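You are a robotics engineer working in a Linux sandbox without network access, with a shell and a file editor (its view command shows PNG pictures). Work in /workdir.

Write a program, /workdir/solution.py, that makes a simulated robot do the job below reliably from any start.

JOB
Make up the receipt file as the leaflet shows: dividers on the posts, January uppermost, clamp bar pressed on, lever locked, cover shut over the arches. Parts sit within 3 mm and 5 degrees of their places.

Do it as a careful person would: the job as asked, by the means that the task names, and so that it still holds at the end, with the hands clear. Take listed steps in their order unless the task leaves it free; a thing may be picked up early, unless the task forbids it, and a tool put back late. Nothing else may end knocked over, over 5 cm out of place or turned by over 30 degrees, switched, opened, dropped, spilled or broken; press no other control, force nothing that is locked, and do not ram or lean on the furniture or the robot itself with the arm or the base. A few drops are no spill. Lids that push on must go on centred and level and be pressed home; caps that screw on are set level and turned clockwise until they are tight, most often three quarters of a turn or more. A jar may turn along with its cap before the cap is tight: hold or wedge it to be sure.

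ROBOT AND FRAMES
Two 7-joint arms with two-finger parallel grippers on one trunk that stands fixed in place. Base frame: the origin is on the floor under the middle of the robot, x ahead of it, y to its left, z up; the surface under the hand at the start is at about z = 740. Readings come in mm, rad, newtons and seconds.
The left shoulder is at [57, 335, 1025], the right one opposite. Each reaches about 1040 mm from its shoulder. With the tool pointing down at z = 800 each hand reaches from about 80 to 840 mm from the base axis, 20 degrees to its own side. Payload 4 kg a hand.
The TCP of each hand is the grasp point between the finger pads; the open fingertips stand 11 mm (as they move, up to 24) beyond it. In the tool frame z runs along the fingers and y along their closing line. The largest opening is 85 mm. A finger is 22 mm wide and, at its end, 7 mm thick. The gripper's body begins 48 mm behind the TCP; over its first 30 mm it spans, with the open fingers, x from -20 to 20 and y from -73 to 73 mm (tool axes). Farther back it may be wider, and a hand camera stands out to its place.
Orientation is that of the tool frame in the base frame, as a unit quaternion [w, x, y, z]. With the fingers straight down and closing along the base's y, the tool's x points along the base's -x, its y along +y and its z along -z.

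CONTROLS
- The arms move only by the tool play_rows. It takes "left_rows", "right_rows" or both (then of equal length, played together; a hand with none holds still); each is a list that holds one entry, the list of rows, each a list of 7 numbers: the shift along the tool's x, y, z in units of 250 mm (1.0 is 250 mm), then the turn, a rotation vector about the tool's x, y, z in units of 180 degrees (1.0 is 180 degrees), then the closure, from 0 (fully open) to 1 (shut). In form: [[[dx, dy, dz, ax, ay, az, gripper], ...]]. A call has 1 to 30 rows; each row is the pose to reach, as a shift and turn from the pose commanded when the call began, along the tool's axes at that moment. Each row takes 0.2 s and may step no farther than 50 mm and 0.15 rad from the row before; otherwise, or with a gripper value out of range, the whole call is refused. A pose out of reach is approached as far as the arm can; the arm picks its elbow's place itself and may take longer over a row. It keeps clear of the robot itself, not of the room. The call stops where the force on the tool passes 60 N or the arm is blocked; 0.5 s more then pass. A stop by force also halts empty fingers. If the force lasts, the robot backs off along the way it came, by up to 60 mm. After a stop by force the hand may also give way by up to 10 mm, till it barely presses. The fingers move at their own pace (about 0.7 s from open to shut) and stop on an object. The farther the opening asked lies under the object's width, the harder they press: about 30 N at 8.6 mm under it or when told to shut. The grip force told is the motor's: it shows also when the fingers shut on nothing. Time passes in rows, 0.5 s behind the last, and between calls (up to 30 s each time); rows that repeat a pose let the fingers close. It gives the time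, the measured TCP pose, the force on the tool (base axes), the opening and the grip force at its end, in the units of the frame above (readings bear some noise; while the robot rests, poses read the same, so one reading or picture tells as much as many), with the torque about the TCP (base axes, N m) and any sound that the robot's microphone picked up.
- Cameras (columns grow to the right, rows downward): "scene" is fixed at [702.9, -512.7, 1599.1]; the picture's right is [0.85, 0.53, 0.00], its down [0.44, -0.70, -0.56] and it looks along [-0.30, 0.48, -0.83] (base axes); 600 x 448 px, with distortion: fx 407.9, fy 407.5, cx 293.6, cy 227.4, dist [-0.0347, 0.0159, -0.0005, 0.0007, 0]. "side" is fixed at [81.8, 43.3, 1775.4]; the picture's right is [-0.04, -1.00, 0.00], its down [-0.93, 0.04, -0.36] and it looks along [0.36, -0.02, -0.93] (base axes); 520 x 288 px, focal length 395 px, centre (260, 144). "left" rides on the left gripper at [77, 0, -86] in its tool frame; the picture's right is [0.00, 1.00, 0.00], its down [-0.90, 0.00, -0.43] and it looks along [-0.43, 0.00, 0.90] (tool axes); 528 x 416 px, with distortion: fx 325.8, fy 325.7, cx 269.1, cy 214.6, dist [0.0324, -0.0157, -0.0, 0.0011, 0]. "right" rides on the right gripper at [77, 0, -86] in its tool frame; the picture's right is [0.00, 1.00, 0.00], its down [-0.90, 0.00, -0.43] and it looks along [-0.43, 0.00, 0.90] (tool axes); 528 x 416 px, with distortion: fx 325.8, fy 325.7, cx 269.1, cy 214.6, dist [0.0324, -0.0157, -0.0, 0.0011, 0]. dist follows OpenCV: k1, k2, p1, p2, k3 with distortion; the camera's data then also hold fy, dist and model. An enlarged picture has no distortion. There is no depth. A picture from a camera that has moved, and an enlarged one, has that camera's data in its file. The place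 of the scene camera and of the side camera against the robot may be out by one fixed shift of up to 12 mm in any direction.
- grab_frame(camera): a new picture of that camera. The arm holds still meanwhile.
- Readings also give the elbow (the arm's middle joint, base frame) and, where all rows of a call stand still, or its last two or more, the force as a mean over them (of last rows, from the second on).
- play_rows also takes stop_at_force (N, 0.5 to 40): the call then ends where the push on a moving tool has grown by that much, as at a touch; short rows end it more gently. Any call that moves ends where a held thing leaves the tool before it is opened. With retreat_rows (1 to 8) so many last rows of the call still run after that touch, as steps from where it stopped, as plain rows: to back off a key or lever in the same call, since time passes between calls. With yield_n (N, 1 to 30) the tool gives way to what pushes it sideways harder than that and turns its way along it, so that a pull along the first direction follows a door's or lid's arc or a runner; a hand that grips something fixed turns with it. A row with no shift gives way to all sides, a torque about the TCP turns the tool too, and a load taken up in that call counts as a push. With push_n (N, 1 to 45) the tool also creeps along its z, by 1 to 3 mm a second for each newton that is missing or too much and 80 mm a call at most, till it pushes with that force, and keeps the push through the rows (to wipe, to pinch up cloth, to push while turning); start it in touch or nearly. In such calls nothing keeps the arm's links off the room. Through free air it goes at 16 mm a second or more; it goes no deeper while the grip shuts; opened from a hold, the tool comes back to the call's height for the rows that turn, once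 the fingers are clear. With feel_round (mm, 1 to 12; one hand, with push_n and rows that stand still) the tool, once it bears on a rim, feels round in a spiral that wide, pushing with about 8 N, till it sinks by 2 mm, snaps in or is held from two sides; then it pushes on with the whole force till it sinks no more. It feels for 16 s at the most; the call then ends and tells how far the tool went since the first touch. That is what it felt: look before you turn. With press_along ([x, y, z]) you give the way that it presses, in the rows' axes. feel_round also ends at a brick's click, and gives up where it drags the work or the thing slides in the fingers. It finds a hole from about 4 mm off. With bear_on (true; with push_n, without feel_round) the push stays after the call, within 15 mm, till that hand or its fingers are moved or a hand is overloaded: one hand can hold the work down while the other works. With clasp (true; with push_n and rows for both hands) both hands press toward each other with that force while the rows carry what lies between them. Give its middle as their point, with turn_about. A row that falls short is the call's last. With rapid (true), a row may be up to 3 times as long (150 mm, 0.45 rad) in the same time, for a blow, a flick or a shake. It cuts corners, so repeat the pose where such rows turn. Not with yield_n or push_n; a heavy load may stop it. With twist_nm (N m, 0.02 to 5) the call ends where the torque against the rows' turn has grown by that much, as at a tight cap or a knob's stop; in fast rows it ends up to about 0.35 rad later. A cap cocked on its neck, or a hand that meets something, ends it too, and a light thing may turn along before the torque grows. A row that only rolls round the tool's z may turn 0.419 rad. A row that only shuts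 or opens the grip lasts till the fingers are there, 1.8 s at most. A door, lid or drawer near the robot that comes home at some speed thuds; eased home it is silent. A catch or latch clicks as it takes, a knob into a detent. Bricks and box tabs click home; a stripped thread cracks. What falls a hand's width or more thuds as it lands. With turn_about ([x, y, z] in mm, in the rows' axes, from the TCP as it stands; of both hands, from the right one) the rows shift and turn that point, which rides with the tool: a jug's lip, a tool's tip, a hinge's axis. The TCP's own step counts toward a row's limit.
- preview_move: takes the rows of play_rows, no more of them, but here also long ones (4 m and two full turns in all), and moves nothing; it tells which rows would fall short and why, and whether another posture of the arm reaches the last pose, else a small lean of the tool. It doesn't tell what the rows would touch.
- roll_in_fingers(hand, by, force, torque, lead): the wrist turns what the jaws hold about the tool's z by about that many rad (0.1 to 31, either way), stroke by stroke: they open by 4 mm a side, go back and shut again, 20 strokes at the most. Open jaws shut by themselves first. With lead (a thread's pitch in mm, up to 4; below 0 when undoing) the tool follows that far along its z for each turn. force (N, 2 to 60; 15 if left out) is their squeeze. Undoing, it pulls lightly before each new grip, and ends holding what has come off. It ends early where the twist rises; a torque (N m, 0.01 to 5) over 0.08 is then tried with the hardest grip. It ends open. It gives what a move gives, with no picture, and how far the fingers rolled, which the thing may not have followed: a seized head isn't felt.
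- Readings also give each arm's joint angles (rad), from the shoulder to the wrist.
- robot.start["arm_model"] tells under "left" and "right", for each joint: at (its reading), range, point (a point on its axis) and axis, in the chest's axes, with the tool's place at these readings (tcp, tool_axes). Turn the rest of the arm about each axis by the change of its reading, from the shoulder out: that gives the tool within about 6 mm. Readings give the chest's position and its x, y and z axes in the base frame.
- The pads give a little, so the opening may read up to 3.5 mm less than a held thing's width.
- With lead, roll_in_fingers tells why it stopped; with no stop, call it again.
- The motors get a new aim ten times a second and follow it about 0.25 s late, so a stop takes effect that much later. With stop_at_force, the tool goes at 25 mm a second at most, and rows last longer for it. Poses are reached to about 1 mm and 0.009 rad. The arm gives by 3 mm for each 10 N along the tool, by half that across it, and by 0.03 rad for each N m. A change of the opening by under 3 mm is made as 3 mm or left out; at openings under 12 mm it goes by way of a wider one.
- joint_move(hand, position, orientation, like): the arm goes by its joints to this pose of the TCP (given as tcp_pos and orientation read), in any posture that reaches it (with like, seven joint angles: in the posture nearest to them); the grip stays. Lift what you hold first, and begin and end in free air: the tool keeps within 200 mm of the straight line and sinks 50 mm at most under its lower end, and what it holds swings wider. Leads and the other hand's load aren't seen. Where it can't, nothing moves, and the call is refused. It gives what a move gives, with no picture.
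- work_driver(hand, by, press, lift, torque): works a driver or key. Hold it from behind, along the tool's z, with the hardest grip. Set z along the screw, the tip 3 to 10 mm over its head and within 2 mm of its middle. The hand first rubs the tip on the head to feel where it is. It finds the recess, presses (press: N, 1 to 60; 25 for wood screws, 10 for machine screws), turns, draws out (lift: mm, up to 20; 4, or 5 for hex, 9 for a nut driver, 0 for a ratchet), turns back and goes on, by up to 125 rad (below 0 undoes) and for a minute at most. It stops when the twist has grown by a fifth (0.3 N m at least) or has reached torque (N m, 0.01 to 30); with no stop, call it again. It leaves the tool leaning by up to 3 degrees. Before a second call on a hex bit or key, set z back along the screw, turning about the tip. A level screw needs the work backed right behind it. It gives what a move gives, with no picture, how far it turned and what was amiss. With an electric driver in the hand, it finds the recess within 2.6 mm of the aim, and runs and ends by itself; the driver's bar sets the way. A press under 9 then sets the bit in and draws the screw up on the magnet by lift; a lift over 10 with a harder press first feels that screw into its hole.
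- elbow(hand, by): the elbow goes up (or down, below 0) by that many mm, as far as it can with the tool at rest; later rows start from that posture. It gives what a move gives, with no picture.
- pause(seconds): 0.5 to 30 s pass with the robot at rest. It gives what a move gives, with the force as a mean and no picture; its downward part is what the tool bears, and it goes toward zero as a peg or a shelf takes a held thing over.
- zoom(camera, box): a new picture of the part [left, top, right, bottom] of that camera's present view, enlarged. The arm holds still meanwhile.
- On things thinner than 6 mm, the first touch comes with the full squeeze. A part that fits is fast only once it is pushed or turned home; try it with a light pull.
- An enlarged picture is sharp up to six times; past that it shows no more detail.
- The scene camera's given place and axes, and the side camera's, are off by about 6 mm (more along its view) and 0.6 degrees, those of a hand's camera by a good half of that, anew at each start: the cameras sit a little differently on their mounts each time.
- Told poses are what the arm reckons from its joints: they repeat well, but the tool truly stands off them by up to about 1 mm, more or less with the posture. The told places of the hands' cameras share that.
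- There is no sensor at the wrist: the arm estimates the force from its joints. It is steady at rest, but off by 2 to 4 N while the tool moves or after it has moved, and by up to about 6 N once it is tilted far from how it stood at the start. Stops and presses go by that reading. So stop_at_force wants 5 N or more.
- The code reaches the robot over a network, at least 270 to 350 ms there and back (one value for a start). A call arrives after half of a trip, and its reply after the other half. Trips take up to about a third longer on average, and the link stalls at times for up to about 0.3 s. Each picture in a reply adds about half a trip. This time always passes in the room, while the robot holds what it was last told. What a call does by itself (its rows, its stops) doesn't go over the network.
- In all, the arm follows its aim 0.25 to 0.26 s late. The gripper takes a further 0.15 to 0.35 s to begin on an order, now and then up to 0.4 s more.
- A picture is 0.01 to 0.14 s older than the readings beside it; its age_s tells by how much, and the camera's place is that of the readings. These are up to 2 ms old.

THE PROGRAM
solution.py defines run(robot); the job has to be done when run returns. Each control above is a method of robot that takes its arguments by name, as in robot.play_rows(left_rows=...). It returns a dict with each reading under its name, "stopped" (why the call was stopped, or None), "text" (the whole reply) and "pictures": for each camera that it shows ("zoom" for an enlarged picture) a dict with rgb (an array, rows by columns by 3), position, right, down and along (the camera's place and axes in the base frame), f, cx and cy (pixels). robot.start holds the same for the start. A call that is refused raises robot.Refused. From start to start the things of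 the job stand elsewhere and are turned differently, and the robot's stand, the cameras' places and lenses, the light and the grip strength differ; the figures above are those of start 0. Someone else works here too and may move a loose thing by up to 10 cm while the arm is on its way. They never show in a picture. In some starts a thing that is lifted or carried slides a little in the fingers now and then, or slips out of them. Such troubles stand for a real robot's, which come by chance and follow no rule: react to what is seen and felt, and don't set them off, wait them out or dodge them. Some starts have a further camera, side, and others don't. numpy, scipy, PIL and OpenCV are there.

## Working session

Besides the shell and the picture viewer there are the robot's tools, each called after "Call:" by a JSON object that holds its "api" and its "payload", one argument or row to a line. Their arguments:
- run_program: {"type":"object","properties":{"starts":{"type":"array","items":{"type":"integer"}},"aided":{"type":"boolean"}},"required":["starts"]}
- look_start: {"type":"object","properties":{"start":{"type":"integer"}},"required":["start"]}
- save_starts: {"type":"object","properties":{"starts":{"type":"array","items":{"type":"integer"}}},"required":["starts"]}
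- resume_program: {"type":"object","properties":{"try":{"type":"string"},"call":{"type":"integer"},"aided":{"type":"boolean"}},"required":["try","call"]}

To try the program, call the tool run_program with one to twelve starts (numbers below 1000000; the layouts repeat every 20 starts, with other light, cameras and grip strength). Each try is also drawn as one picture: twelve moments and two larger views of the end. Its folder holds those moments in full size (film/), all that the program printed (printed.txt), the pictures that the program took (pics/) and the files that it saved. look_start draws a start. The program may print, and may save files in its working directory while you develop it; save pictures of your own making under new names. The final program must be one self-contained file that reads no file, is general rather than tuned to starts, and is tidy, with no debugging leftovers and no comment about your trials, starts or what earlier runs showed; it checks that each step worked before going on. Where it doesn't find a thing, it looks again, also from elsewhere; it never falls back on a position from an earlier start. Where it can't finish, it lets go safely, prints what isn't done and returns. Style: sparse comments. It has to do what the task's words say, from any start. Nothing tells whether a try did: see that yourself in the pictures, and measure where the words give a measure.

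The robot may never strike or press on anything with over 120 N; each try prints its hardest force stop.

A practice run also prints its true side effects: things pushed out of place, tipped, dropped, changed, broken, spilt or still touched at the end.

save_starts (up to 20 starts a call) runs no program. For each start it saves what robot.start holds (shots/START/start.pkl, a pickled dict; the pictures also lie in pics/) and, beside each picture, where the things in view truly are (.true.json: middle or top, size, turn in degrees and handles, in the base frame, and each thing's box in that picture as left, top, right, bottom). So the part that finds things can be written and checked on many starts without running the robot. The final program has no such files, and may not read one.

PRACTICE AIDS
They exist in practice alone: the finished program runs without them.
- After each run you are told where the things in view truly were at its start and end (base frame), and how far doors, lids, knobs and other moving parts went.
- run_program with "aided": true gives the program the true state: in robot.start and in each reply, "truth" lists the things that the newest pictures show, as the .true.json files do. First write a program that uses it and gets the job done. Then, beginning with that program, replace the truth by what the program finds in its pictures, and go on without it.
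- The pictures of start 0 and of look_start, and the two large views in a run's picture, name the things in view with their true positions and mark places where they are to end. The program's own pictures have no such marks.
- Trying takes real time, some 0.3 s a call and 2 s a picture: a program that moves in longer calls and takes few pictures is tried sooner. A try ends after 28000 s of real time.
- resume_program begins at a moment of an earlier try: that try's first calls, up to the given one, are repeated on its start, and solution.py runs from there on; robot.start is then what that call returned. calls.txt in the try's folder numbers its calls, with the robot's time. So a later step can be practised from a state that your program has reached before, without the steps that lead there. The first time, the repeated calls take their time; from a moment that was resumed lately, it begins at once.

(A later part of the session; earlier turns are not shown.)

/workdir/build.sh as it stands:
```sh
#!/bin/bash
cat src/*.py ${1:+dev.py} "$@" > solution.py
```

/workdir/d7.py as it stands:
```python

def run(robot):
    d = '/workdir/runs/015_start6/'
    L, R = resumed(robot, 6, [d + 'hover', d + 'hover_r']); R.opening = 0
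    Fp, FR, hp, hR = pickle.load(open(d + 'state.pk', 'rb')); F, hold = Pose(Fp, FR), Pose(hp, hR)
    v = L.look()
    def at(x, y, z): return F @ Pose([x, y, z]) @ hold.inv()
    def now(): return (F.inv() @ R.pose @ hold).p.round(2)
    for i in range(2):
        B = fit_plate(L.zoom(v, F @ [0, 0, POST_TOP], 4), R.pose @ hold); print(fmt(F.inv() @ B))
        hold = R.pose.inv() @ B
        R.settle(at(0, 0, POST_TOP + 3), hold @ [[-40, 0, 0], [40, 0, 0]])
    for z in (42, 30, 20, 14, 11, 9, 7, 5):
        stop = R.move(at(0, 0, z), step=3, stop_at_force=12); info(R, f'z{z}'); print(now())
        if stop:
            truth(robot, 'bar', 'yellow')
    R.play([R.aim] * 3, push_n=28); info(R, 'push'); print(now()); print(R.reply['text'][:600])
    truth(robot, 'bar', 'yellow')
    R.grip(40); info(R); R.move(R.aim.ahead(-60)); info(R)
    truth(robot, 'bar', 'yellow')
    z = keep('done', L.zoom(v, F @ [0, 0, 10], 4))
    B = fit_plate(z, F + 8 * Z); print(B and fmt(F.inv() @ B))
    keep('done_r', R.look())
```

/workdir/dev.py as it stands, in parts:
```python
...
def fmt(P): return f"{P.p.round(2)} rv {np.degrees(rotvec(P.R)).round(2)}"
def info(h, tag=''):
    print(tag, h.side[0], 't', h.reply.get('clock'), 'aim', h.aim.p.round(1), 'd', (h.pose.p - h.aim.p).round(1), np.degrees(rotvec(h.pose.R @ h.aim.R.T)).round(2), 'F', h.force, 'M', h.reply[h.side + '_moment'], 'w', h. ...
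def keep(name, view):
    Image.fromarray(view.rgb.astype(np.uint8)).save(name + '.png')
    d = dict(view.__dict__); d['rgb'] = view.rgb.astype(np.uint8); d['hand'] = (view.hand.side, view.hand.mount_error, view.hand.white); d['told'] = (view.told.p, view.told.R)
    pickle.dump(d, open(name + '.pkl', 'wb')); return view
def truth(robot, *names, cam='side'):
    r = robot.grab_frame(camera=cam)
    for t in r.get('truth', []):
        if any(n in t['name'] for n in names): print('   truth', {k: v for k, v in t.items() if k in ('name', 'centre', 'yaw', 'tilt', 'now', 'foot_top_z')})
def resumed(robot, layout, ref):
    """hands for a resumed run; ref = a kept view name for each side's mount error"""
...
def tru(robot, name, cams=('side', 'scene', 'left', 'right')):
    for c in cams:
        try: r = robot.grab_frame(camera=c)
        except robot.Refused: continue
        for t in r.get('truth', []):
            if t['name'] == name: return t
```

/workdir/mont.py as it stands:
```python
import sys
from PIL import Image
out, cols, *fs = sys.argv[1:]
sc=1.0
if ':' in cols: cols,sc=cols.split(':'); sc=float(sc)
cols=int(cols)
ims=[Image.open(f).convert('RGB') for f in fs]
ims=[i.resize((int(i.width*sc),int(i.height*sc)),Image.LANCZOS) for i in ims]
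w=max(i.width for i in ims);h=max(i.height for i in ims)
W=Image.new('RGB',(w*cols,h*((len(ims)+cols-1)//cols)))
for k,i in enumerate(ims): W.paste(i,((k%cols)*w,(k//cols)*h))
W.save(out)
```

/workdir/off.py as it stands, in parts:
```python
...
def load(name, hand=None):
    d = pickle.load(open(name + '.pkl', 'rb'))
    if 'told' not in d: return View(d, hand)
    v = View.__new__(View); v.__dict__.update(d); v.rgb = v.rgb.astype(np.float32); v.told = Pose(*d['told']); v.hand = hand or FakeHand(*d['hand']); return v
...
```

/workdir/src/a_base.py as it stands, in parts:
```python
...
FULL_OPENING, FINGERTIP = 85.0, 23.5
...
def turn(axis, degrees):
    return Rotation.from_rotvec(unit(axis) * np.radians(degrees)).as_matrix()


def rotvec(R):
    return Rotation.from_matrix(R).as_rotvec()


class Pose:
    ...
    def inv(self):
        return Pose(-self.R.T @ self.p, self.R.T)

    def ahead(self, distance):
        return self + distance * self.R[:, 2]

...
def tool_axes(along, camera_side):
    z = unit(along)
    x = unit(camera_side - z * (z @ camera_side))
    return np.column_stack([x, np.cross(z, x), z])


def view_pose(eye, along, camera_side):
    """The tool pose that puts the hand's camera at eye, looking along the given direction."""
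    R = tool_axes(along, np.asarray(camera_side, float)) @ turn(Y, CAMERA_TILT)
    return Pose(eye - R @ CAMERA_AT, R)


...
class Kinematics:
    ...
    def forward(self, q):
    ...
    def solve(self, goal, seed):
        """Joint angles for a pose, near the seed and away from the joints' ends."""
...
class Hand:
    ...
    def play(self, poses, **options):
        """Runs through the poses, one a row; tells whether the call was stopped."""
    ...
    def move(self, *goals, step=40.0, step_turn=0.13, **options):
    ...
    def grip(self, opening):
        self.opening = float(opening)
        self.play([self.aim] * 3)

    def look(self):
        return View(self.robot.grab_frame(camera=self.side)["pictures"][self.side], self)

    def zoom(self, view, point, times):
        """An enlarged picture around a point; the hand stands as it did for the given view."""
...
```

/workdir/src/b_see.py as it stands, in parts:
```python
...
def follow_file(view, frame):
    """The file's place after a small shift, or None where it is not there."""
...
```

Call:
{"api": "resume_program", "payload": {
  "try": "015_start6",
  "call": 195,
  "aided": true
}}

```text
start 6: the program crashed; ended at 311 s after 8 calls; force stops 0; side effects: rf bar is still touched; picture: runs/016_start6/film.png
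truly, at the start (base frame, mm): purple divider middle [535.0, 30.0, 822.0], turned -90.0 degrees; blue divider middle [601.0, -60.0, 822.0], turned -90.0 degrees; green divider middle [557.0, 0.0, 822.0], turned -90.0 degrees; pink divider middle [623.0, -90.0, 822.0], turned -90.0 degrees; orange divider middle [513.0, 60.0, 822.0], turned -90.0 degrees; yellow divider middle [579.0, -30.0, 822.0], turned -90.0 degrees; clamp bar middle [527.0, -323.0, 756.0], turned -179.0 degrees; receipt file lever middle [383.0, -206.0, 812.0], turned to 68.0 degrees (shut 0.0, open 68.0); receipt file arches middle [382.0, -177.0, 787.0], turned to 24.0 degrees (shut 0.0, open 25.0); receipt file middle [382.0, -307.0, 774.0], turned -90.0 degrees; receipt file front board middle [382.0, 48.0, 749.0], turned to -0.0 degrees (shut 101.0, open 0.0); filing board middle [465.0, -130.0, 758.0], turned -90.0 degrees; receipt file spine middle [386.0, -130.0, 749.0], turned to 0.0 degrees (shut 90.0, open 0.0); receipt file upper eyelet spring middle [384.0, -56.0, 750.0], slid to 0.0 (shut 0.0, open 2.0); receipt file lower eyelet spring middle [380.0, -56.0, 750.0], slid to -0.0 (shut 0.0, open 2.0); receipt file leaflet middle [776.0, -408.0, 873.0], turned -93.0 degrees
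truly, at the end (base frame, mm): purple divider middle [382.0, -322.0, 752.0], turned -90.0 degrees; blue divider middle [383.0, -323.0, 753.0], turned -90.0 degrees; green divider middle [383.0, -323.0, 754.0], turned -90.0 degrees; pink divider middle [384.0, -323.0, 755.0], turned -90.0 degrees; orange divider middle [384.0, -323.0, 756.0], turned -90.0 degrees; yellow divider middle [384.0, -323.0, 757.0], turned -90.0 degrees; clamp bar middle [382.0, -221.0, 811.0], turned 90.0 degrees; receipt file lever middle [383.0, -206.0, 812.0], turned to 68.0 degrees (shut 0.0, open 68.0); receipt file arches middle [382.0, -177.0, 787.0], turned to 24.0 degrees (shut 0.0, open 25.0); receipt file middle [382.0, -307.0, 774.0], turned -90.0 degrees; receipt file spine middle [386.0, -130.0, 749.0], turned to 0.0 degrees (shut 90.0, open 0.0); filing board middle [465.0, -130.0, 758.0], turned -90.0 degrees; receipt file front board middle [382.0, 48.0, 749.0], turned to -0.0 degrees (shut 101.0, open 0.0); receipt file leaflet middle [776.0, -408.0, 873.0], turned -93.0 degrees
truly, parts that move: receipt file lever turns from 0 (shut) to 68 (open) degrees: 68 at the start, 68 to 68 on the way, 68 at the end; receipt file arches turns from 0 (shut) to 25 (open) degrees: 24 at the start, 24 to 24 on the way, 24 at the end; receipt file front board turns from 101 (shut) to 0 (open) degrees: -0 at the start, -0 to -0 on the way, -0 at the end; receipt file spine turns from 90 (shut) to 0 (open) degrees: 0 at the start, 0 to 0 on the way, 0 at the end; receipt file upper eyelet spring slides from 0 (shut) to 2 (open) mm: 0 at the start, 0 to 0 on the way, 0 at the end; receipt file lower eyelet spring slides from 0 (shut) to 2 (open) mm: -0 at the start, -0 to -0 on the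 way, -0 at the end
[ 0.64 -2.64 50.07] rv [-0.   -0.   -0.14]
Traceback (most recent call last):
  File "solution.py", line 550, in run
    B = fit_plate(L.zoom(v, F @ [0, 0, POST_TOP], 4), R.pose @ hold); print(fmt(F.inv() @ B))
                                                                                ~~~~~~~~^~~
  File "solution.py", line 58, in __matmul__
    return np.asarray(other, float) @ self.R.T + self.p
           ~~~~~~~~~~~~~~~~~~~~~~~~~^~~~~~~~~~
ValueError: matmul: Input operand 0 does not have enough dimensions (has 0, gufunc core with signature (n?,k),(k,m?)->(n?,m?) requires 1)
```

```bash
cd /workdir; sed -i 's/for i in range(2):/for i in range(1):/' d7.py; ./build.sh d7.py
```

```text
(no output)
```

Call:
{"api": "resume_program", "payload": {
  "try": "015_start6",
  "call": 195,
  "aided": true
}}

```text
start 6: the program ran to its end; ended at 327 s after 20 calls; force stops 0; side effects: none; picture: runs/017_start6/film.png
truly, at the start (base frame, mm): purple divider middle [535.0, 30.0, 822.0], turned -90.0 degrees; blue divider middle [601.0, -60.0, 822.0], turned -90.0 degrees; green divider middle [557.0, 0.0, 822.0], turned -90.0 degrees; pink divider middle [623.0, -90.0, 822.0], turned -90.0 degrees; orange divider middle [513.0, 60.0, 822.0], turned -90.0 degrees; yellow divider middle [579.0, -30.0, 822.0], turned -90.0 degrees; clamp bar middle [527.0, -323.0, 756.0], turned -179.0 degrees; receipt file lever middle [383.0, -206.0, 812.0], turned to 68.0 degrees (shut 0.0, open 68.0); receipt file arches middle [382.0, -177.0, 787.0], turned to 24.0 degrees (shut 0.0, open 25.0); receipt file middle [382.0, -307.0, 774.0], turned -90.0 degrees; receipt file front board middle [382.0, 48.0, 749.0], turned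 to -0.0 degrees (shut 101.0, open 0.0); filing board middle [465.0, -130.0, 758.0], turned -90.0 degrees; receipt file spine middle [386.0, -130.0, 749.0], turned to 0.0 degrees (shut 90.0, open 0.0); receipt file upper eyelet spring middle [384.0, -56.0, 750.0], slid to 0.0 (shut 0.0, open 2.0); receipt file lower eyelet spring middle [380.0, -56.0, 750.0], slid to -0.0 (shut 0.0, open 2.0); receipt file leaflet middle [776.0, -408.0, 873.0], turned -93.0 degrees
truly, at the end (base frame, mm): purple divider middle [382.0, -322.0, 752.0], turned -90.0 degrees; blue divider middle [384.0, -323.0, 753.0], turned -90.0 degrees; green divider middle [384.0, -323.0, 754.0], turned -90.0 degrees; pink divider middle [384.0, -323.0, 755.0], turned -90.0 degrees; orange divider middle [384.0, -323.0, 756.0], turned -90.0 degrees; yellow divider middle [384.0, -323.0, 757.0], turned -90.0 degrees; clamp bar middle [382.0, -221.0, 768.0], turned 90.0 degrees; receipt file lever middle [383.0, -206.0, 812.0], turned to 68.0 degrees (shut 0.0, open 68.0); receipt file middle [382.0, -307.0, 774.0], turned -90.0 degrees; receipt file arches middle [382.0, -177.0, 787.0], turned to 24.0 degrees (shut 0.0, open 25.0); receipt file spine middle [386.0, -130.0, 749.0], turned to 0.0 degrees (shut 90.0, open 0.0); filing board middle [465.0, -130.0, 758.0], turned -90.0 degrees; receipt file front board middle [382.0, 48.0, 749.0], turned to -0.0 degrees (shut 101.0, open 0.0); receipt file leaflet middle [776.0, -408.0, 873.0], turned -93.0 degrees
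truly, parts that move: receipt file lever turns from 0 (shut) to 68 (open) degrees: 68 at the start, 68 to 68 on the way, 68 at the end; receipt file arches turns from 0 (shut) to 25 (open) degrees: 24 at the start, 24 to 24 on the way, 24 at the end; receipt file front board turns from 101 (shut) to 0 (open) degrees: -0 at the start, -0 to -0 on the way, -0 at the end; receipt file spine turns from 90 (shut) to 0 (open) degrees: 0 at the start, 0 to 0 on the way, 0 at the end; receipt file upper eyelet spring slides from 0 (shut) to 2 (open) mm: 0 at the start, 0 to 0 on the way, 0 at the end; receipt file lower eyelet spring slides from 0 (shut) to 2 (open) mm: -0 at the start, -0 to -0 on the way, -0 at the end
4] F [-0.4 -0.9 -0.5] M [0.22, -0.1, -0.12] w 28.1 
[ 0.64 -0.24 29.75]
z20 r t 313.1 aim [ 381.8 -233.7  800.7] d [ 0.3 -0.4  0.2] [ 0.   -0.   -0.14] F [-1.3 -0.9 -1.6] M [0.31, 0.02, -0.12] w 28.1 
[ 0.34 -0.44 20.25]
z14 r t 314.8 aim [ 381.8 -233.7  794.7] d [ 0.3 -0.4 -0.4] [ 0.   -0.   -0.14] F [-2.5 -1.3 -1.7] M [0.28, -0.19, -0.28] w 28.1 
[ 0.34 -0.44 13.65]
z11 r t 316.2 aim [ 381.8 -233.7  791.7] d [ 0.3 -0.1  0. ] [ 0.   -0.   -0.14] F [-1.8 -1.1 -1.3] M [0.25, -0.27, -0.11] w 28.1 
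[ 0.34 -0.14 11.05]
z9 r t 317.4 aim [ 381.8 -233.7  789.7] d [ 0.3 -0.1  0.3] [ 0.   -0.   -0.14] F [-1.1 -1.5 -1.8] M [0.38, -0.23, 0.1] w 28.1 
[ 0.34 -0.14  9.35]
z7 r t 318.6 aim [ 381.8 -233.7  787.7] d [ 0.5 -0.2  2.1] [ 0.18 -0.02 -0.06] F [-1.4 -1.6  3.3] M [0.41, -0.17, -0.03] w 28.1 
[ 0.53 -0.14  9.18]
z5 r t 319.8 aim [ 381.8 -233.7  785.7] d [ 0.5 -0.2  4. ] [ 0.18 -0.02 -0.06] F [-1.8 -1.9  9.2] M [0.48, -0.17, -0.03] w 28.1 
[ 0.53 -0.14  9.08]
push r t 321.2 aim [ 381.8 -233.7  785.7] d [ 0.  -0.1  2.6] [ 0.26 -0.1  -0.09] F [ -3.8 -12.1  24.5] M [0.6, -0.13, 0.07] w 28.1  heard: snap
[ 0.08 -0.    7.7 ]
clock: 321.2
left_tcp_pos: [365.3, -201.4, 1039.3]
left_orientation: [-0.156, -0.689, 0.691, -0.155]
left_force: [-0.2, 0.3, 2.2]
left_mean force: [-0.16, 0.3, 2.24]
left_moment: [-0.02, -0.02, -0.14]
left_width: 85.2
left_grip_force: 0.1
left_joint angles: [0.367, 0.716, -1.082, 1.304, 0.531, 1.037, 0.209]
left_elbow: [317.0, 241.0, 1346.0]
right_tcp_pos: [381.8, -233.8, 788.3]
right_orientation: [0.215, -0.674, 0.674, 0.213]
right_force: [-3.8, -12.1, 24.5]
right_mean force: [-3.44, -9.97, 21.44]
right_moment: [0.6, -0.13, 0.07]
right_width: 28.1
right_grip_force: 42.8
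right_joint angles: [-
   truth {'name': 'yellow divider', 'centre': [384.0, -323.0, 757.0], 'yaw': -90.0, 'tilt': 0, 'foot_top_z': [756.0, 759.0]}
   truth {'name': 'clamp bar', 'centre': [382.0, -221.0, 768.0], 'yaw': 90.0, 'tilt': 0, 'foot_top_z': [760.0, 776.0]}
 r t 324.0 aim [ 381.8 -233.7  785.7] d [-0.1 -0.2  2.7] [ 0.26 -0.1  -0.09] F [-0.9 -1.9 -1.7] M [0.39, -0.07, -0.04] w 39.6 
 r t 325.4 aim [ 381.4 -264.3  828.9] d [0. 0. 0.] [0. 0. 0.] F [-0.6 -1.6 -1.5] M [0.5, -0.02, -0.22] w 39.6 
   truth {'name': 'yellow divider', 'centre': [384.0, -323.0, 757.0], 'yaw': -90.0, 'tilt': 0, 'foot_top_z': [756.0, 759.0]}
   truth {'name': 'clamp bar', 'centre': [382.0, -221.0, 768.0], 'yaw': 90.0, 'tilt': 0, 'foot_top_z': [760.0, 776.0]}
[ 0.09 -0.42  8.84] rv [ 0.    0.   -0.05]
```

```bash
cd /workdir; head -8 runs/017_start6/printed.txt | cut -c1-200; ls runs/017_start6/film; tail -3 runs/017_start6/calls.txt; python3 - <<'E'
import json,glob
for f in sorted(glob.glob('shots/6/**/*.true.json',recursive=True))[:4]:
    T=json.load(open(f)); print(f,type(T),list(T)[:10] if isinstance(T,dict) else '')
    for k,v in T.items():
        if k!='things': print(k,str(v)[:600])
    break
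E
```

```text
[ 0.64 -2.64 50.05] rv [-0.   -0.   -0.14]
z42 r t 309.3 aim [ 381.8 -233.7  822.7] d [ 0.1 -0.1  0.2] [ 0.   -0.   -0.14] F [-1.5  0.  -0.8] M [0.09, -0.19, -0.22] w 28.1 
[ 0.14 -0.14 42.25]
z30 r t 311.3 aim [ 381.8 -233.7  810.7] d [ 0.6 -0.2 -0.3] [ 0.   -0.   -0.14] F [-0.4 -0.9 -0.5] M [0.22, -0.1, -0.12] w 28.1 
[ 0.64 -0.24 29.75]
z20 r t 313.1 aim [ 381.8 -233.7  800.7] d [ 0.3 -0.4  0.2] [ 0.   -0.   -0.14] F [-1.3 -0.9 -1.6] M [0.31, 0.02, -0.12] w 28.1 
[ 0.34 -0.44 20.25]
z14 r t 314.8 aim [ 381.8 -233.7  794.7] d [ 0.3 -0.4 -0.4] [ 0.   -0.   -0.14] F [-2.5 -1.3 -1.7] M [0.28, -0.19, -0.28] w 28.1 
00_302s.png
01_302s.png
02_302s.png
03_319s.png
04_319s.png
05_319s.png
06_319s.png
07_319s.png
08_319s.png
09_327s.png
10_327s.png
11_327s.png
213 325.7 s grab_frame
214 326.1 s zoom
215 326.8 s grab_frame
shots/6/pics/000_left.true.json <class 'dict'> ['time_s', 'things']
time_s 0.0
```

View /workdir/runs/017_start6/film.png

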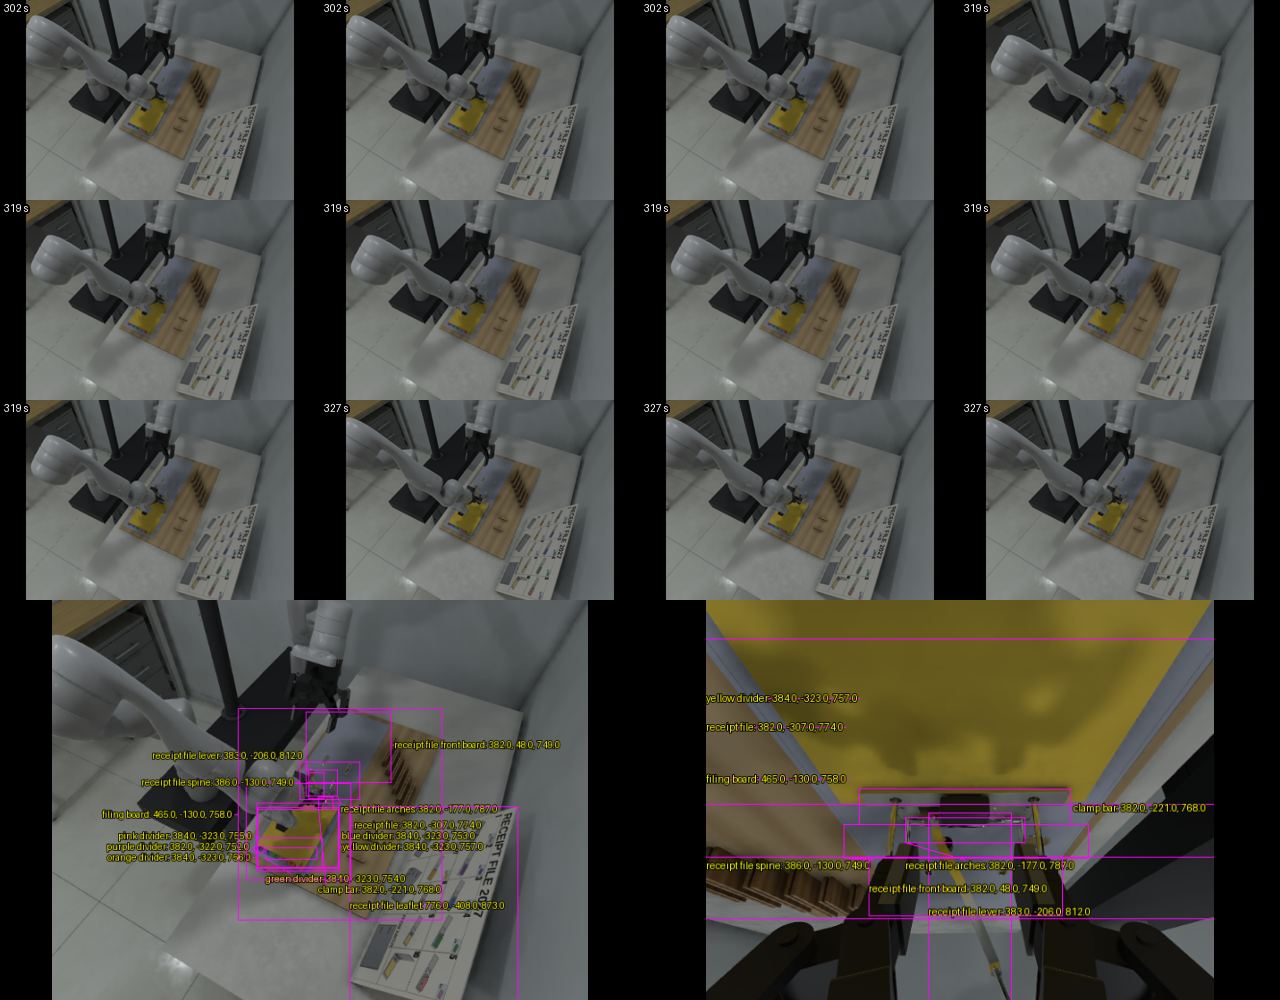

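```bash
cd /workdir
cat > d8.py <<'E'

def run(robot):
    d = '/workdir/runs/015_start6/'
    L, R = resumed(robot, 6, [d + 'hover', d + 'hover_r'])
    F = follow_file(L.look(), Pose([383.15, -222.5, 750])); print(fmt(F))
    R.grip(0)
    a = np.radians(20)
    hold = F @ Pose([0, -100, 8], tool_axes([0, np.sin(a), -np.cos(a)], -Y)).ahead(-FINGERTIP)
    R.move(hold + 40 * Z, hold + 9 * Z); R.move(hold + -4 * Z, step=3, stop_at_force=6); info(R)
    R.play([R.aim] * 3, push_n=20, bear_on=True, press_along=(-Z @ R.aim.R).tolist()); info(R, 'bear')
    print([k for k in R.reply if not k.startswith(('left', 'right'))])
    T = turn(Y, -10) @ tool_axes(-Z, X); corner = np.array([-11, 0, FINGERTIP])
    def at(angle, r=94):
        return F @ Pose(np.array([19, 8, 16]) + turn(Y, angle) @ [-r, 0, 2] - T @ corner, T)
    def now():
        p = F.inv() @ L.pose @ corner - [19, 0, 16]; return np.round([np.degrees(np.arctan2(p[2], -p[0])), np.hypot(p[0], p[2]), p[1]], 1)
    L.move(at(78) + 100 * Z, at(78) + 30 * Z, at(76)); info(L); print(L.joints, now()); keep('l0', L.look())
    last = 76
    for ang in (66, 60, 45, 30, 18, 10, 5, 2, 0, -2, -4):
        stop = L.play([at(a) for a in np.linspace(last, ang, 6)[1:]] + [at(ang)] * 2, stop_at_force=25); last = ang
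        t = tru(robot, 'receipt file lever', ('scene',))
        print(ang, now(), L.force, L.reply.get('heard'), t and t['now'], (L.reply['stopped'] or '')[:30], R.force)
        if stop: break
    keep('l1', L.look())
    L.move(L.aim + 30 * Z, L.aim + 150 * Z); info(L); keep('l2', L.look())
    truth(robot, 'lever', 'arches', 'yellow')
    L.move(F @ view_pose([-20, -10, 400], -Z, -Y) + 60 * Y); v = keep('l3', L.look()); keep('l4', L.zoom(v, F @ [-20, 10, 20], 3))
E
./build.sh d8.py
```

```text
(no output)
```

Call:
{"api": "resume_program", "payload": {
  "try": "017_start6",
  "call": 215,
  "aided": true
}}

```text
start 6: the program ran to its end; ended at 379 s after 37 calls; force stops 0; side effects: rf january is still touched; picture: runs/018_start6/film.png
truly, at the start (base frame, mm): purple divider middle [535.0, 30.0, 822.0], turned -90.0 degrees; blue divider middle [601.0, -60.0, 822.0], turned -90.0 degrees; green divider middle [557.0, 0.0, 822.0], turned -90.0 degrees; pink divider middle [623.0, -90.0, 822.0], turned -90.0 degrees; orange divider middle [513.0, 60.0, 822.0], turned -90.0 degrees; yellow divider middle [579.0, -30.0, 822.0], turned -90.0 degrees; clamp bar middle [527.0, -323.0, 756.0], turned -179.0 degrees; receipt file lever middle [383.0, -206.0, 812.0], turned to 68.0 degrees (shut 0.0, open 68.0); receipt file arches middle [382.0, -177.0, 787.0], turned to 24.0 degrees (shut 0.0, open 25.0); receipt file middle [382.0, -307.0, 774.0], turned -90.0 degrees; receipt file front board middle [382.0, 48.0, 749.0], turned to -0.0 degrees (shut 101.0, open 0.0); filing board middle [465.0, -130.0, 758.0], turned -90.0 degrees; receipt file spine middle [386.0, -130.0, 749.0], turned to 0.0 degrees (shut 90.0, open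 0.0); receipt file upper eyelet spring middle [384.0, -56.0, 750.0], slid to 0.0 (shut 0.0, open 2.0); receipt file lower eyelet spring middle [380.0, -56.0, 750.0], slid to -0.0 (shut 0.0, open 2.0); receipt file leaflet middle [776.0, -408.0, 873.0], turned -93.0 degrees
truly, at the end (base frame, mm): purple divider middle [383.0, -322.0, 752.0], turned -90.0 degrees; blue divider middle [384.0, -322.0, 753.0], turned -90.0 degrees; green divider middle [384.0, -322.0, 754.0], turned -90.0 degrees; pink divider middle [385.0, -322.0, 755.0], turned -90.0 degrees; orange divider middle [385.0, -322.0, 756.0], turned -90.0 degrees; yellow divider middle [385.0, -322.0, 757.0], turned -90.0 degrees; clamp bar middle [383.0, -221.0, 768.0], turned 90.0 degrees; receipt file middle [383.0, -307.0, 774.0], turned -90.0 degrees; receipt file lever middle [383.0, -206.0, 812.0], turned to 68.0 degrees (shut 0.0, open 68.0); receipt file arches middle [383.0, -177.0, 787.0], turned to 24.0 degrees (shut 0.0, open 25.0); receipt file spine middle [386.0, -130.0, 749.0], turned to 0.0 degrees (shut 90.0, open 0.0); filing board middle [465.0, -130.0, 758.0], turned -90.0 degrees; receipt file front board middle [382.0, 48.0, 749.0], turned to -0.0 degrees (shut 101.0, open 0.0); receipt file leaflet middle [776.0, -408.0, 873.0], turned -93.0 degrees
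truly, parts that move: receipt file lever turns from 0 (shut) to 68 (open) degrees: 68 at the start, 68 to 68 on the way, 68 at the end; receipt file arches turns from 0 (shut) to 25 (open) degrees: 24 at the start, 24 to 24 on the way, 24 at the end; receipt file front board turns from 101 (shut) to 0 (open) degrees: -0 at the start, -0 to -0 on the way, -0 at the end; receipt file spine turns from 90 (shut) to 0 (open) degrees: 0 at the start, 0 to 0 on the way, 0 at the end; receipt file upper eyelet spring slides from 0 (shut) to 2 (open) mm: 0 at the start, 0 to 0 on the way, 0 at the end; receipt file lower eyelet spring slides from 0 (shut) to 2 (open) mm: -0 at the start, -0 to -0 on the way, -0 at the end
[ 383.26 -222.33  750.  ] rv [ 0.   0.  -0.1]
 r t 334.2 aim [ 383.6 -330.8  783.8] d [0. 0. 0.] [0. 0. 0.] F [-0.1 -3.6  1.1] M [0.63, -0.12, -0.16] w 0.0 stopped in row 4 (right hand): the force on the tool changed
bear r t 335.7 aim [ 383.6 -330.8  783.8] d [-0.2  0.  -0.5] [-0.16 -0.16 -0.03] F [-2.2 -3.6 19.1] M [0.63, -0.11, -0.17] w 0.0 
['stopped', 'text', 'clock', 'chest position', 'chest axes', 'truth', 'pictures']
 l t 339.9 aim [ 388.2 -214.3  882.7] d [-0.  -0.1  0.6] [ 0.01 -0.1  -0.02] F [1.1 0.4 2.4] M [0.05, 0.28, -0.18] w 85.2 
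[ 0.911  0.897 -0.433  1.077  0.538  1.196 -1.377] [77.3 94.5  7.9]
66 [67.1 93.8  8.3] [1.1 0.8 1.1] None 68.0  [-2.2 -3.6 19.1]
60 [61.  94.7  8. ] [0.9 0.  0.8] None 68.0  [-2.2 -3.6 19.1]
45 [46.2 94.1  8.9] [0.8 0.8 1.1] None 68.0  [-2.2 -3.6 19.1]
30 [31.2 94.   7.8] [ 1.9 -0.5  2.2] None 68.0  [-2.2 -3.6 19.1]
18 [19.  93.9  8.2] [0.5 1.9 2.7] None 68.0  [-2.2 -3.6 19.1]
10 [11.  94.1  8.2] [0.9 0.4 2. ] None 68.0  [-2.2 -3.6 19.1]
5 [ 6.1 94.7  8.1] [0.1 0.1 3.5] None 68.0  [-2.2 -3.6 19.1]
2 [ 3.4 94.6  8.3] [1.3 0.7 2. ] None 68.0  [-2.2 -3.6 19.1]
0 [ 1.2 94.2  8.8] [0.7 1.2 1.7] None 68.0  [-2.2 -3.6 19.1]
-2 [-0.8 94.4  8.5] [-0.2  1.2  1.3] None 68.0  [-2.2 -3.6 19.1]
-4 [-2.8 94.5  7.9] [-0.9  1.2 -0.1] None 68.0  [-2.2 -3.6 19.1]
 l t 373.0 aim [ 315.1 -214.2  936.5] d [-0.3  0.1  0.7] [ 0.01 -0.1  -0.02] F [-0.3  1.   1.7] M [-0.17, -0.15, -0.18] w 85.2 
   truth {'name': 'yellow divider', 'centre': [385.0, -323.0, 757.0], 'yaw': -90.0, 'tilt': 0, 'foot_top_z': [756.0, 758.0]}
   truth {'name': 'receipt file lever', 'centre': [383.0, -206.0, 812.0], 'now': 68.0}
   truth {'name': 'receipt file arches', 'centre': [382.0, -177.0, 787.0], 'now': 24.0}
```

```bash
cd /workdir; sed -i 's/    L.move(at(78) + 100 \* Z,/    L.grip(0); L.move(at(78) + 100 * Z,/; s/L.move(F @ view_pose(\[-20, -10, 400\], -Z, -Y) + 60/L.opening = 85; L.move(F @ view_pose([-20, -10, 400], -Z, -Y) + 60/' d8.py; ./build.sh d8.py
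```

```text
(no output)
```

Call:
{"api": "resume_program", "payload": {
  "try": "017_start6",
  "call": 215,
  "aided": true
}}

```text
start 6: the program ran to its end; ended at 381 s after 38 calls; force stops 0; side effects: rf january is still touched; picture: runs/019_start6/film.png
truly, at the start (base frame, mm): purple divider middle [535.0, 30.0, 822.0], turned -90.0 degrees; blue divider middle [601.0, -60.0, 822.0], turned -90.0 degrees; green divider middle [557.0, 0.0, 822.0], turned -90.0 degrees; pink divider middle [623.0, -90.0, 822.0], turned -90.0 degrees; orange divider middle [513.0, 60.0, 822.0], turned -90.0 degrees; yellow divider middle [579.0, -30.0, 822.0], turned -90.0 degrees; clamp bar middle [527.0, -323.0, 756.0], turned -179.0 degrees; receipt file lever middle [383.0, -206.0, 812.0], turned to 68.0 degrees (shut 0.0, open 68.0); receipt file arches middle [382.0, -177.0, 787.0], turned to 24.0 degrees (shut 0.0, open 25.0); receipt file middle [382.0, -307.0, 774.0], turned -90.0 degrees; receipt file front board middle [382.0, 48.0, 749.0], turned to -0.0 degrees (shut 101.0, open 0.0); filing board middle [465.0, -130.0, 758.0], turned -90.0 degrees; receipt file spine middle [386.0, -130.0, 749.0], turned to 0.0 degrees (shut 90.0, open 0.0); receipt file upper eyelet spring middle [384.0, -56.0, 750.0], slid to 0.0 (shut 0.0, open 2.0); receipt file lower eyelet spring middle [380.0, -56.0, 750.0], slid to -0.0 (shut 0.0, open 2.0); receipt file leaflet middle [776.0, -408.0, 873.0], turned -93.0 degrees
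truly, at the end (base frame, mm): purple divider middle [383.0, -322.0, 752.0], turned -90.0 degrees; blue divider middle [384.0, -323.0, 753.0], turned -90.0 degrees; green divider middle [384.0, -323.0, 754.0], turned -90.0 degrees; pink divider middle [384.0, -323.0, 755.0], turned -90.0 degrees; orange divider middle [384.0, -323.0, 756.0], turned -90.0 degrees; yellow divider middle [385.0, -323.0, 757.0], turned -90.0 degrees; clamp bar middle [382.0, -222.0, 768.0], turned 90.0 degrees; receipt file middle [383.0, -307.0, 774.0], turned -90.0 degrees; receipt file lever middle [352.0, -206.0, 766.0], turned to -0.0 degrees (shut 0.0, open 68.0); receipt file arches middle [382.0, -190.0, 785.0], turned to -0.0 degrees (shut 0.0, open 25.0); receipt file spine middle [386.0, -130.0, 749.0], turned to 0.0 degrees (shut 90.0, open 0.0); filing board middle [465.0, -130.0, 758.0], turned -90.0 degrees; receipt file front board middle [382.0, 48.0, 749.0], turned to -0.0 degrees (shut 101.0, open 0.0); receipt file leaflet middle [776.0, -408.0, 873.0], turned -93.0 degrees
truly, parts that move: receipt file lever turns from 0 (shut) to 68 (open) degrees: 68 at the start, -0 to 68 on the way, -0 at the end; receipt file arches turns from 0 (shut) to 25 (open) degrees: 24 at the start, -0 to 24 on the way, -0 at the end; receipt file front board turns from 101 (shut) to 0 (open) degrees: -0 at the start, -0 to -0 on the way, -0 at the end; receipt file spine turns from 90 (shut) to 0 (open) degrees: 0 at the start, 0 to 0 on the way, 0 at the end; receipt file upper eyelet spring slides from 0 (shut) to 2 (open) mm: 0 at the start, 0 to 0 on the way, 0 at the end; receipt file lower eyelet spring slides from 0 (shut) to 2 (open) mm: -0 at the start, -0 to -0 on the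 way, -0 at the end
[ 383.26 -222.25  750.  ] rv [ 0.   0.  -0.1]
 r t 334.2 aim [ 383.6 -330.5  783.8] d [0. 0. 0.] [0. 0. 0.] F [ 0.1 -4.   1.3] M [0.61, -0.06, -0.19] w 0.0 stopped in row 4 (right hand): the force on the tool changed
bear r t 335.7 aim [ 383.6 -330.5  783.8] d [-0.1  0.  -0.5] [-0.17 -0.17  0.05] F [-2.  -3.9 19.6] M [0.64, 0.0, -0.15] w 0.0 
['stopped', 'text', 'clock', 'chest position', 'chest axes', 'truth', 'pictures']
 l t 342.5 aim [ 388.2 -214.3  882.7] d [-0.1  0.1  0.7] [ 0.01 -0.1  -0.01] F [ 0.3 -0.6  1.1] M [0.0, -0.09, -0.21] w 0.0 
[ 0.922  0.892 -0.412  1.08   0.52   1.189 -1.368] [77.3 94.7  8.1]
66 [67.3 94.3  7.8] [1.3 0.8 2.7] None 66.7  [-2.  -3.9 19.6]
60 [61.4 94.4  8.5] [2.2 0.6 1. ] None 60.7  [-2.  -3.9 19.6]
45 [47.  94.3  7.7] [ 4.7 -0.7  3.1] None 46.0  [-2.  -3.9 19.6]
30 [32.  94.5  8. ] [3.6 0.  4.6] None 30.7  [-2.  -3.9 19.6]
18 [19.2 94.4  8.6] [-0.3  1.2  3.8] None 18.2  [-2.  -3.9 19.6]
10 [11.  94.2  7.7] [0.8 0.8 3.5] None -0.0  [-2.  -3.9 19.6]
5 [ 6.2 93.5  8.1] [0.9 1.1 1.8] None -0.0  [-2.  -3.9 19.6]
2 [ 3.6 94.   8.2] [2.5 1.5 1.7] None -0.0  [-2.  -3.9 19.6]
0 [ 1.5 93.9  7.7] [1.5 1.3 3.3] None -0.0  [-2.  -3.9 19.6]
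-2 [ 1.5 93.8  7.7] [1.2 2.9 8.4] None -0.0  [-2.  -3.9 19.6]
-4 [ 1.4 93.8  7.6] [ 0.5  4.8 13.3] None -0.0  [-2.  -3.9 19.6]
 l t 375.4 aim [ 315.1 -214.1  936.5] d [-0.3  0.5  0. ] [-0.1  -0.1  -0.02] F [0.9 0.  1.1] M [-0.05, 0.0, -0.12] w 0.0 
   truth {'name': 'yellow divider', 'centre': [384.0, -323.0, 757.0], 'yaw': -90.0, 'tilt': 0, 'foot_top_z': [756.0, 758.0]}
   truth {'name': 'receipt file lever', 'centre': [352.0, -206.0, 766.0], 'now': -0.0}
   truth {'name': 'receipt file arches', 'centre': [382.0, -190.0, 785.0], 'now': -0.0}
```

```bash
cd /workdir; d=runs/019_start6; python3 mont.py tmp/m.png 3 $d/l1.png $d/l3.png $d/l4.png; tail -3 $d/calls.txt
```

```text
251 380.1 s play_rows
252 380.4 s grab_frame
253 381.1 s zoom
```

View /workdir/tmp/m.png

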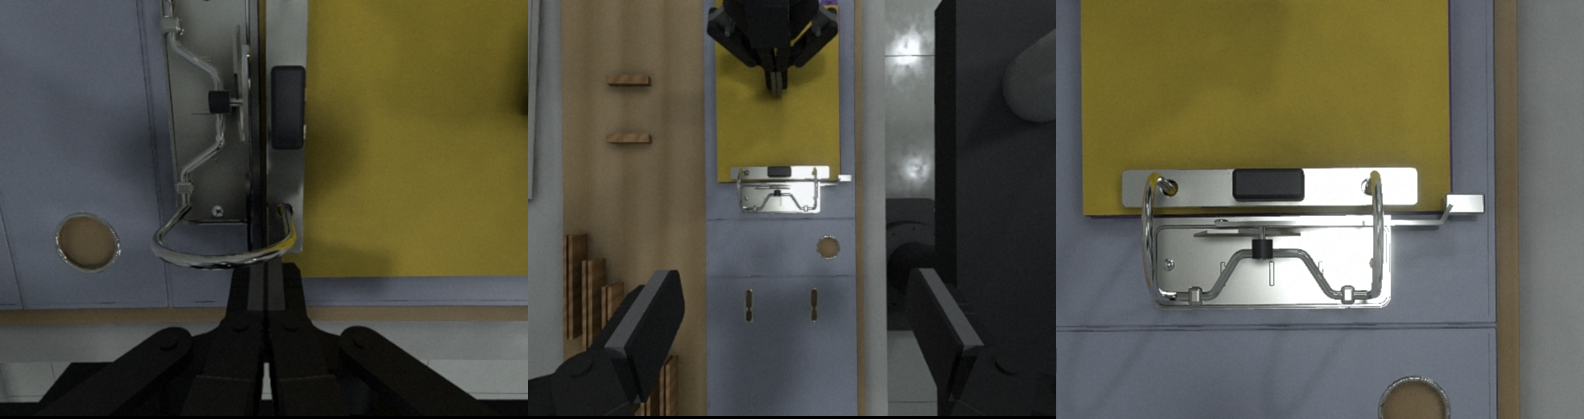

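```bash
cd /workdir; cat > t5.py <<'E'
from off import *
st=pickle.load(open('shots/6/start.pkl','rb'))
K=Kinematics(st,'right')
def chk(goal,seed):
    q=K.solve(goal,seed); t=K.forward(q)[0]
    m=np.minimum(q-K.limits[:,0],K.limits[:,1]-q)
    return f'{q.round(2)} err {np.linalg.norm(t.p-goal.p):.1f} {np.degrees(np.linalg.norm(rotvec(t.R.T@goal.R))):.1f} margin {m.min():.2f}@{m.argmin()+1}'
for fx,fy in ((332,-222),(432,-222),(332,-22),(432,-22)):
    F=Pose([fx,fy,750]); print(fx,fy)
    for a,tilt in ((0,15),(45,40),(88,60)):
        p=np.array([0,56,-1])+turn(X,a)@[0,17.4,276]
        print('  ',a,chk(F@Pose(p,turn(X,tilt)@tool_axes(-Z,X)).ahead(-12),(-0.6, 1.0, -1.1, 1.6, 0.5, 0.7, -0.8)))
E
python3 t5.py
cat > d9.py <<'E'

def run(robot):
    d = '/workdir/runs/015_start6/'
    L, R = resumed(robot, 6, [d + 'hover', d + 'hover_r']); L.opening = 85; R.opening = 0
    F = follow_file(L.look(), Pose([383.15, -222.5, 750])); print(fmt(F))
    def state():
        r = robot.grab_frame(camera='scene')['truth']
        return [(t['name'][13:18], t.get('now', t['centre'])) for t in r if t['name'] in ('receipt file front board', 'receipt file spine', 'receipt file')]
    def heard(h): return [l for l in h.reply['text'].split('\n') if 'heard' in l]
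    TIP = np.array([0, -42.6, 11])
    def finger(tip, tilt):
        T = turn(X, -tilt) @ tool_axes(-Z, X)
        return F @ Pose(np.array(tip) - T @ TIP, T)
    def tip(): return (F.inv() @ L.pose @ TIP).round(2)
    L.move(finger([0, 413, 200], 5), finger([0, 413, 5], 5)); info(L); print(L.joints)
    L.move(finger([0, 413, -6], 5), step=2, stop_at_force=5); info(L, 'touch'); print(tip())
    z = tip()[2]
    L.move(finger([0, 400, z], 5), step=2, stop_at_force=8); info(L, 'edge'); print(tip())
    y = tip()[1]
    radius = y - 127 - 2
    def arc(a):
        return finger([0, 127 + radius * np.cos(np.radians(a)), z + radius * np.sin(np.radians(a))], np.interp(a, [0, 20, 101], [5, 10, -15]))
    L.move(arc(0)); info(L, 'push'); print(tip())
    for i, (a0, a1) in enumerate([(0, 3), (3, 12), (12, 25), (25, 45), (45, 75), (75, 100)]):
        L.play([arc(a) for a in np.linspace(a0, a1, 10)[1:]]); print(a1, L.force, np.hypot(tip()[1] - 127, tip()[2] + 1).round(1), state(), heard(L))
    L.move(L.aim + 10 * Z, L.aim + 40 * Z + 20 * Y, F @ Pose([0, 330, 340], L.aim.R)); info(L); print(state())
    R.move(R.aim + 40 * Z); print(state())
    def cage(a, back=0):
        edge = np.array([0, 56, -1]) + turn(X, a) @ [0, 17.4, 276]
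        return F @ Pose(edge, turn(X, np.interp(a, [0, 88], [15, 60])) @ tool_axes(-Z, X)).ahead(-10 - back)
    R.opening = 30
    R.move(F @ Pose([0, -100, 330], R.aim.R), cage(0, 45)); info(R); print(R.joints); v = keep('c0', R.look())
    pickle.dump((F.p, F.R), open('state.pk', 'wb'))
    R.move(cage(0), step=12); info(R); print(state())
    for a0, a1 in ((0, 8), (8, 20), (20, 45), (45, 70), (70, 80), (80, 86)):
        R.play([cage(a) for a in np.linspace(a0, a1, 10)[1:]]); print(a1, R.force, state(), heard(R), R.reply['stopped']); keep(f'c{a1}', R.look())
    R.move(R.aim + -25 * Y, step=5); print(state(), heard(R)); keep('c_out', R.look())
    R.opening = 0
    P = F @ Pose([0, 17, 64], turn(X, 11) @ tool_axes(-Z, X)).ahead(-FINGERTIP)
    R.move(R.aim + 100 * Z, P.ahead(-70), P.ahead(-25)); print(state())
    R.move(P.ahead(5), step=3, stop_at_force=6); info(R); print(fmt(P.inv() @ R.pose), state())
    for n in (10, 18, 26):
        R.play([R.aim] * 3, push_n=n); info(R); print(fmt(P.inv() @ R.pose), state())
    R.move(P.ahead(-100)); print(state())
    L.move(F @ view_pose([-20, 60, 400], -Z, -Y)); keep('end', L.look())
E
./build.sh d9.py
```

```text
332 -222
   0 [-0.94  0.46 -1.74  1.91  0.29  1.13 -0.88] err 0.0 0.0 margin 0.62@4
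   45 [-1.56  1.03 -1.65  2.01  0.36  1.18 -0.23] err 0.0 0.0 margin 0.52@4
   88 [-1.57  1.47 -1.11  1.71  0.39  1.26  0.38] err 0.0 0.0 margin 0.73@2
432 -222
   0 [-0.62  0.53 -1.35  1.66  0.33  1.2  -0.75] err 0.0 0.0 margin 0.84@6
   45 [-1.3   1.03 -1.49  1.75  0.35  1.2  -0.2 ] err 0.0 0.0 margin 0.78@4
   88 [-1.35  1.51 -1.14  1.46  0.34  1.31  0.33] err 0.0 0.0 margin 0.69@2
332 -22
   0 [ 0.05  0.49 -1.18  1.61  0.38  1.11 -1.26] err 0.0 0.0 margin 0.92@4
   45 [-1.11  0.85 -1.68  2.24  0.38  0.66 -0.71] err 0.0 0.0 margin 0.29@4
   88 [-1.36  1.52 -1.12  2.19  0.59  0.64 -0.04] err 0.0 0.0 margin 0.34@4
432 -22
   0 [ 0.08  0.64 -1.08  1.36  0.44  1.23 -1.11] err 0.0 0.0 margin 0.82@6
   45 [-0.92  0.91 -1.49  1.95  0.38  0.79 -0.6 ] err 0.0 0.0 margin 0.58@4
   88 [-1.17  1.54 -1.19  1.91  0.49  0.75 -0.01] err 0.0 0.0 margin 0.62@4
```

Call:
{"api": "resume_program", "payload": {
  "try": "019_start6",
  "call": 253,
  "aided": true
}}

```text
start 6: the program crashed; ended at 422 s after 27 calls; force stops 0; side effects: none; picture: runs/020_start6/film.png
truly, at the start (base frame, mm): purple divider middle [535.0, 30.0, 822.0], turned -90.0 degrees; blue divider middle [601.0, -60.0, 822.0], turned -90.0 degrees; green divider middle [557.0, 0.0, 822.0], turned -90.0 degrees; pink divider middle [623.0, -90.0, 822.0], turned -90.0 degrees; orange divider middle [513.0, 60.0, 822.0], turned -90.0 degrees; yellow divider middle [579.0, -30.0, 822.0], turned -90.0 degrees; clamp bar middle [527.0, -323.0, 756.0], turned -179.0 degrees; receipt file lever middle [383.0, -206.0, 812.0], turned to 68.0 degrees (shut 0.0, open 68.0); receipt file arches middle [382.0, -177.0, 787.0], turned to 24.0 degrees (shut 0.0, open 25.0); receipt file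 middle [382.0, -307.0, 774.0], turned -90.0 degrees; receipt file front board middle [382.0, 48.0, 749.0], turned to -0.0 degrees (shut 101.0, open 0.0); filing board middle [465.0, -130.0, 758.0], turned -90.0 degrees; receipt file spine middle [386.0, -130.0, 749.0], turned to 0.0 degrees (shut 90.0, open 0.0); receipt file upper eyelet spring middle [384.0, -56.0, 750.0], slid to 0.0 (shut 0.0, open 2.0); receipt file lower eyelet spring middle [380.0, -56.0, 750.0], slid to -0.0 (shut 0.0, open 2.0); receipt file leaflet middle [776.0, -408.0, 873.0], turned -93.0 degrees
truly, at the end (base frame, mm): purple divider middle [383.0, -322.0, 752.0], turned -90.0 degrees; blue divider middle [384.0, -323.0, 753.0], turned -90.0 degrees; green divider middle [384.0, -323.0, 754.0], turned -90.0 degrees; pink divider middle [385.0, -323.0, 755.0], turned -90.0 degrees; orange divider middle [385.0, -323.0, 756.0], turned -90.0 degrees; yellow divider middle [385.0, -323.0, 757.0], turned -90.0 degrees; clamp bar middle [383.0, -222.0, 768.0], turned 90.0 degrees; receipt file arches middle [383.0, -191.0, 785.0], turned to -0.0 degrees (shut 0.0, open 25.0); receipt file lever middle [352.0, -206.0, 766.0], turned to -0.0 degrees (shut 0.0, open 68.0); receipt file spine middle [386.0, -131.0, 749.0], turned to 0.0 degrees (shut 90.0, open 0.0); filing board middle [465.0, -130.0, 758.0], turned -90.0 degrees; receipt file middle [383.0, -307.0, 774.0], turned -90.0 degrees; receipt file front board middle [382.0, 48.0, 749.0], turned to -0.0 degrees (shut 101.0, open 0.0)
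truly, parts that move: receipt file lever turns from 0 (shut) to 68 (open) degrees: 68 at the start, -0 to 68 on the way, -0 at the end; receipt file arches turns from 0 (shut) to 25 (open) degrees: 24 at the start, -0 to 24 on the way, -0 at the end; receipt file front board turns from 101 (shut) to 0 (open) degrees: -0 at the start, -0 to 24.8 on the way, -0 at the end; receipt file spine turns from 90 (shut) to 0 (open) degrees: 0 at the start, 0 to 0 on the way, 0 at the end; receipt file upper eyelet spring slides from 0 (shut) to 2 (open) mm: 0 at the start, 0 to 0 on the way, 0 at the end; receipt file lower eyelet spring slides from 0 (shut) to 2 (open) mm: -0 at the start, -0 to -0 on the way, -0 at the end
 (left hand): the force on the tool changed 
[-2.2000e-01  4.1345e+02 -1.4200e+00]
edge l t 391.7 aim [382.6 144.9 763. ] d [0. 0. 0.] [0. 0. 0.] F [1.5 2.1 0.1] M [0.02, 0.08, -0.12] w 85.2 stopped in row 6 (left hand): the force on the tool changed 
[ -0.74 408.97  -1.29]
push l t 393.0 aim [383.5 143.  763.3] d [-0.5  1.9  0.2] [-0.16  0.23  0.1 ] F [-1.5  4.3  1. ] M [0.06, -0.08, -0.21] w 85.2 
[ -0.64 408.79  -1.28]
3 [ 1.   3.7 -0.3] 281.6 [('', [383.0, -307.0, 774.0]), ('front', 2.9), ('spine', 0.0)] []
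12 [0.4 3.9 1. ] 281.2 [('', [383.0, -307.0, 774.0]), ('front', 11.7), ('spine', 0.0)] []
25 [0.3 4.7 1.3] 281.2 [('', [383.0, -307.0, 774.0]), ('front', 24.7), ('spine', -0.0)] []
45 [0.8 1.8 1. ] 280.9 [('', [383.0, -307.0, 774.0]), ('spine', 0.0), ('front', -0.0)] []
75 [2.7 1.3 2.5] 281.3 [('', [383.0, -307.0, 774.0]), ('spine', 0.0), ('front', -0.0)] []
100 [0.8 1.4 1.4] 279.3 [('', [383.0, -307.0, 774.0]), ('spine', 0.0), ('front', -0.0)] []
 l t 413.4 aim [ 383.4 -176.  1031.4] d [0. 0. 0.] [0. 0. 0.] F [-0.6  1.1  0.7] M [-0.17, -0.21, -0.07] w 85.2 
[('', [383.0, -307.0, 774.0]), ('spine', 0.0), ('front', -0.0)]
[('', [383.0, -307.0, 774.0]), ('spine', 0.0), ('front', -0.0)]
 r t 419.0 aim [ 388.3 -277.  1080.1] d [0. 0. 0.] [0. 0. 0.] F [  6.7 -14.9  -1.1] M [-0.09, -0.27, -0.5] w 30.5 
[-1.009  0.138 -0.986  1.716 -0.202  1.361 -0.995]
 r t 420.6 aim [ 388.3 -277.1 1080.4] d [0. 0. 0.] [0. 0. 0.] F [  8.4 -16.6  -1.5] M [0.03, -0.23, -0.36] w 30.5 
[('spine', 0.0), ('', [383.0, -307.0, 774.0]), ('front', -0.0)]
Traceback (most recent call last):
  File "solution.py", line 576, in run
    R.play([cage(a) for a in np.linspace(a0, a1, 10)[1:]]); print(a1, R.force, state(), heard(R), R.reply['stopped']); keep(f'c{a1}', R.look())
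    ~~~~~~^^^^^^^^^^^^^^^^^^^^^^^^^^^^^^^^^^^^^^^^^^^^^^^^
  File "solution.py", line 147, in play
    self.read(self.robot.play_rows(**{self.side + "_rows": [rows]}, **options))
              ~~~~~~~~~~~~~~~~~~~~^^^^^^^^^^^^^^^^^^^^^^^^^^^^^^^^^^^^^^^^^^^^
Refused: row 1 steps farther than a row can; nothing moved
```

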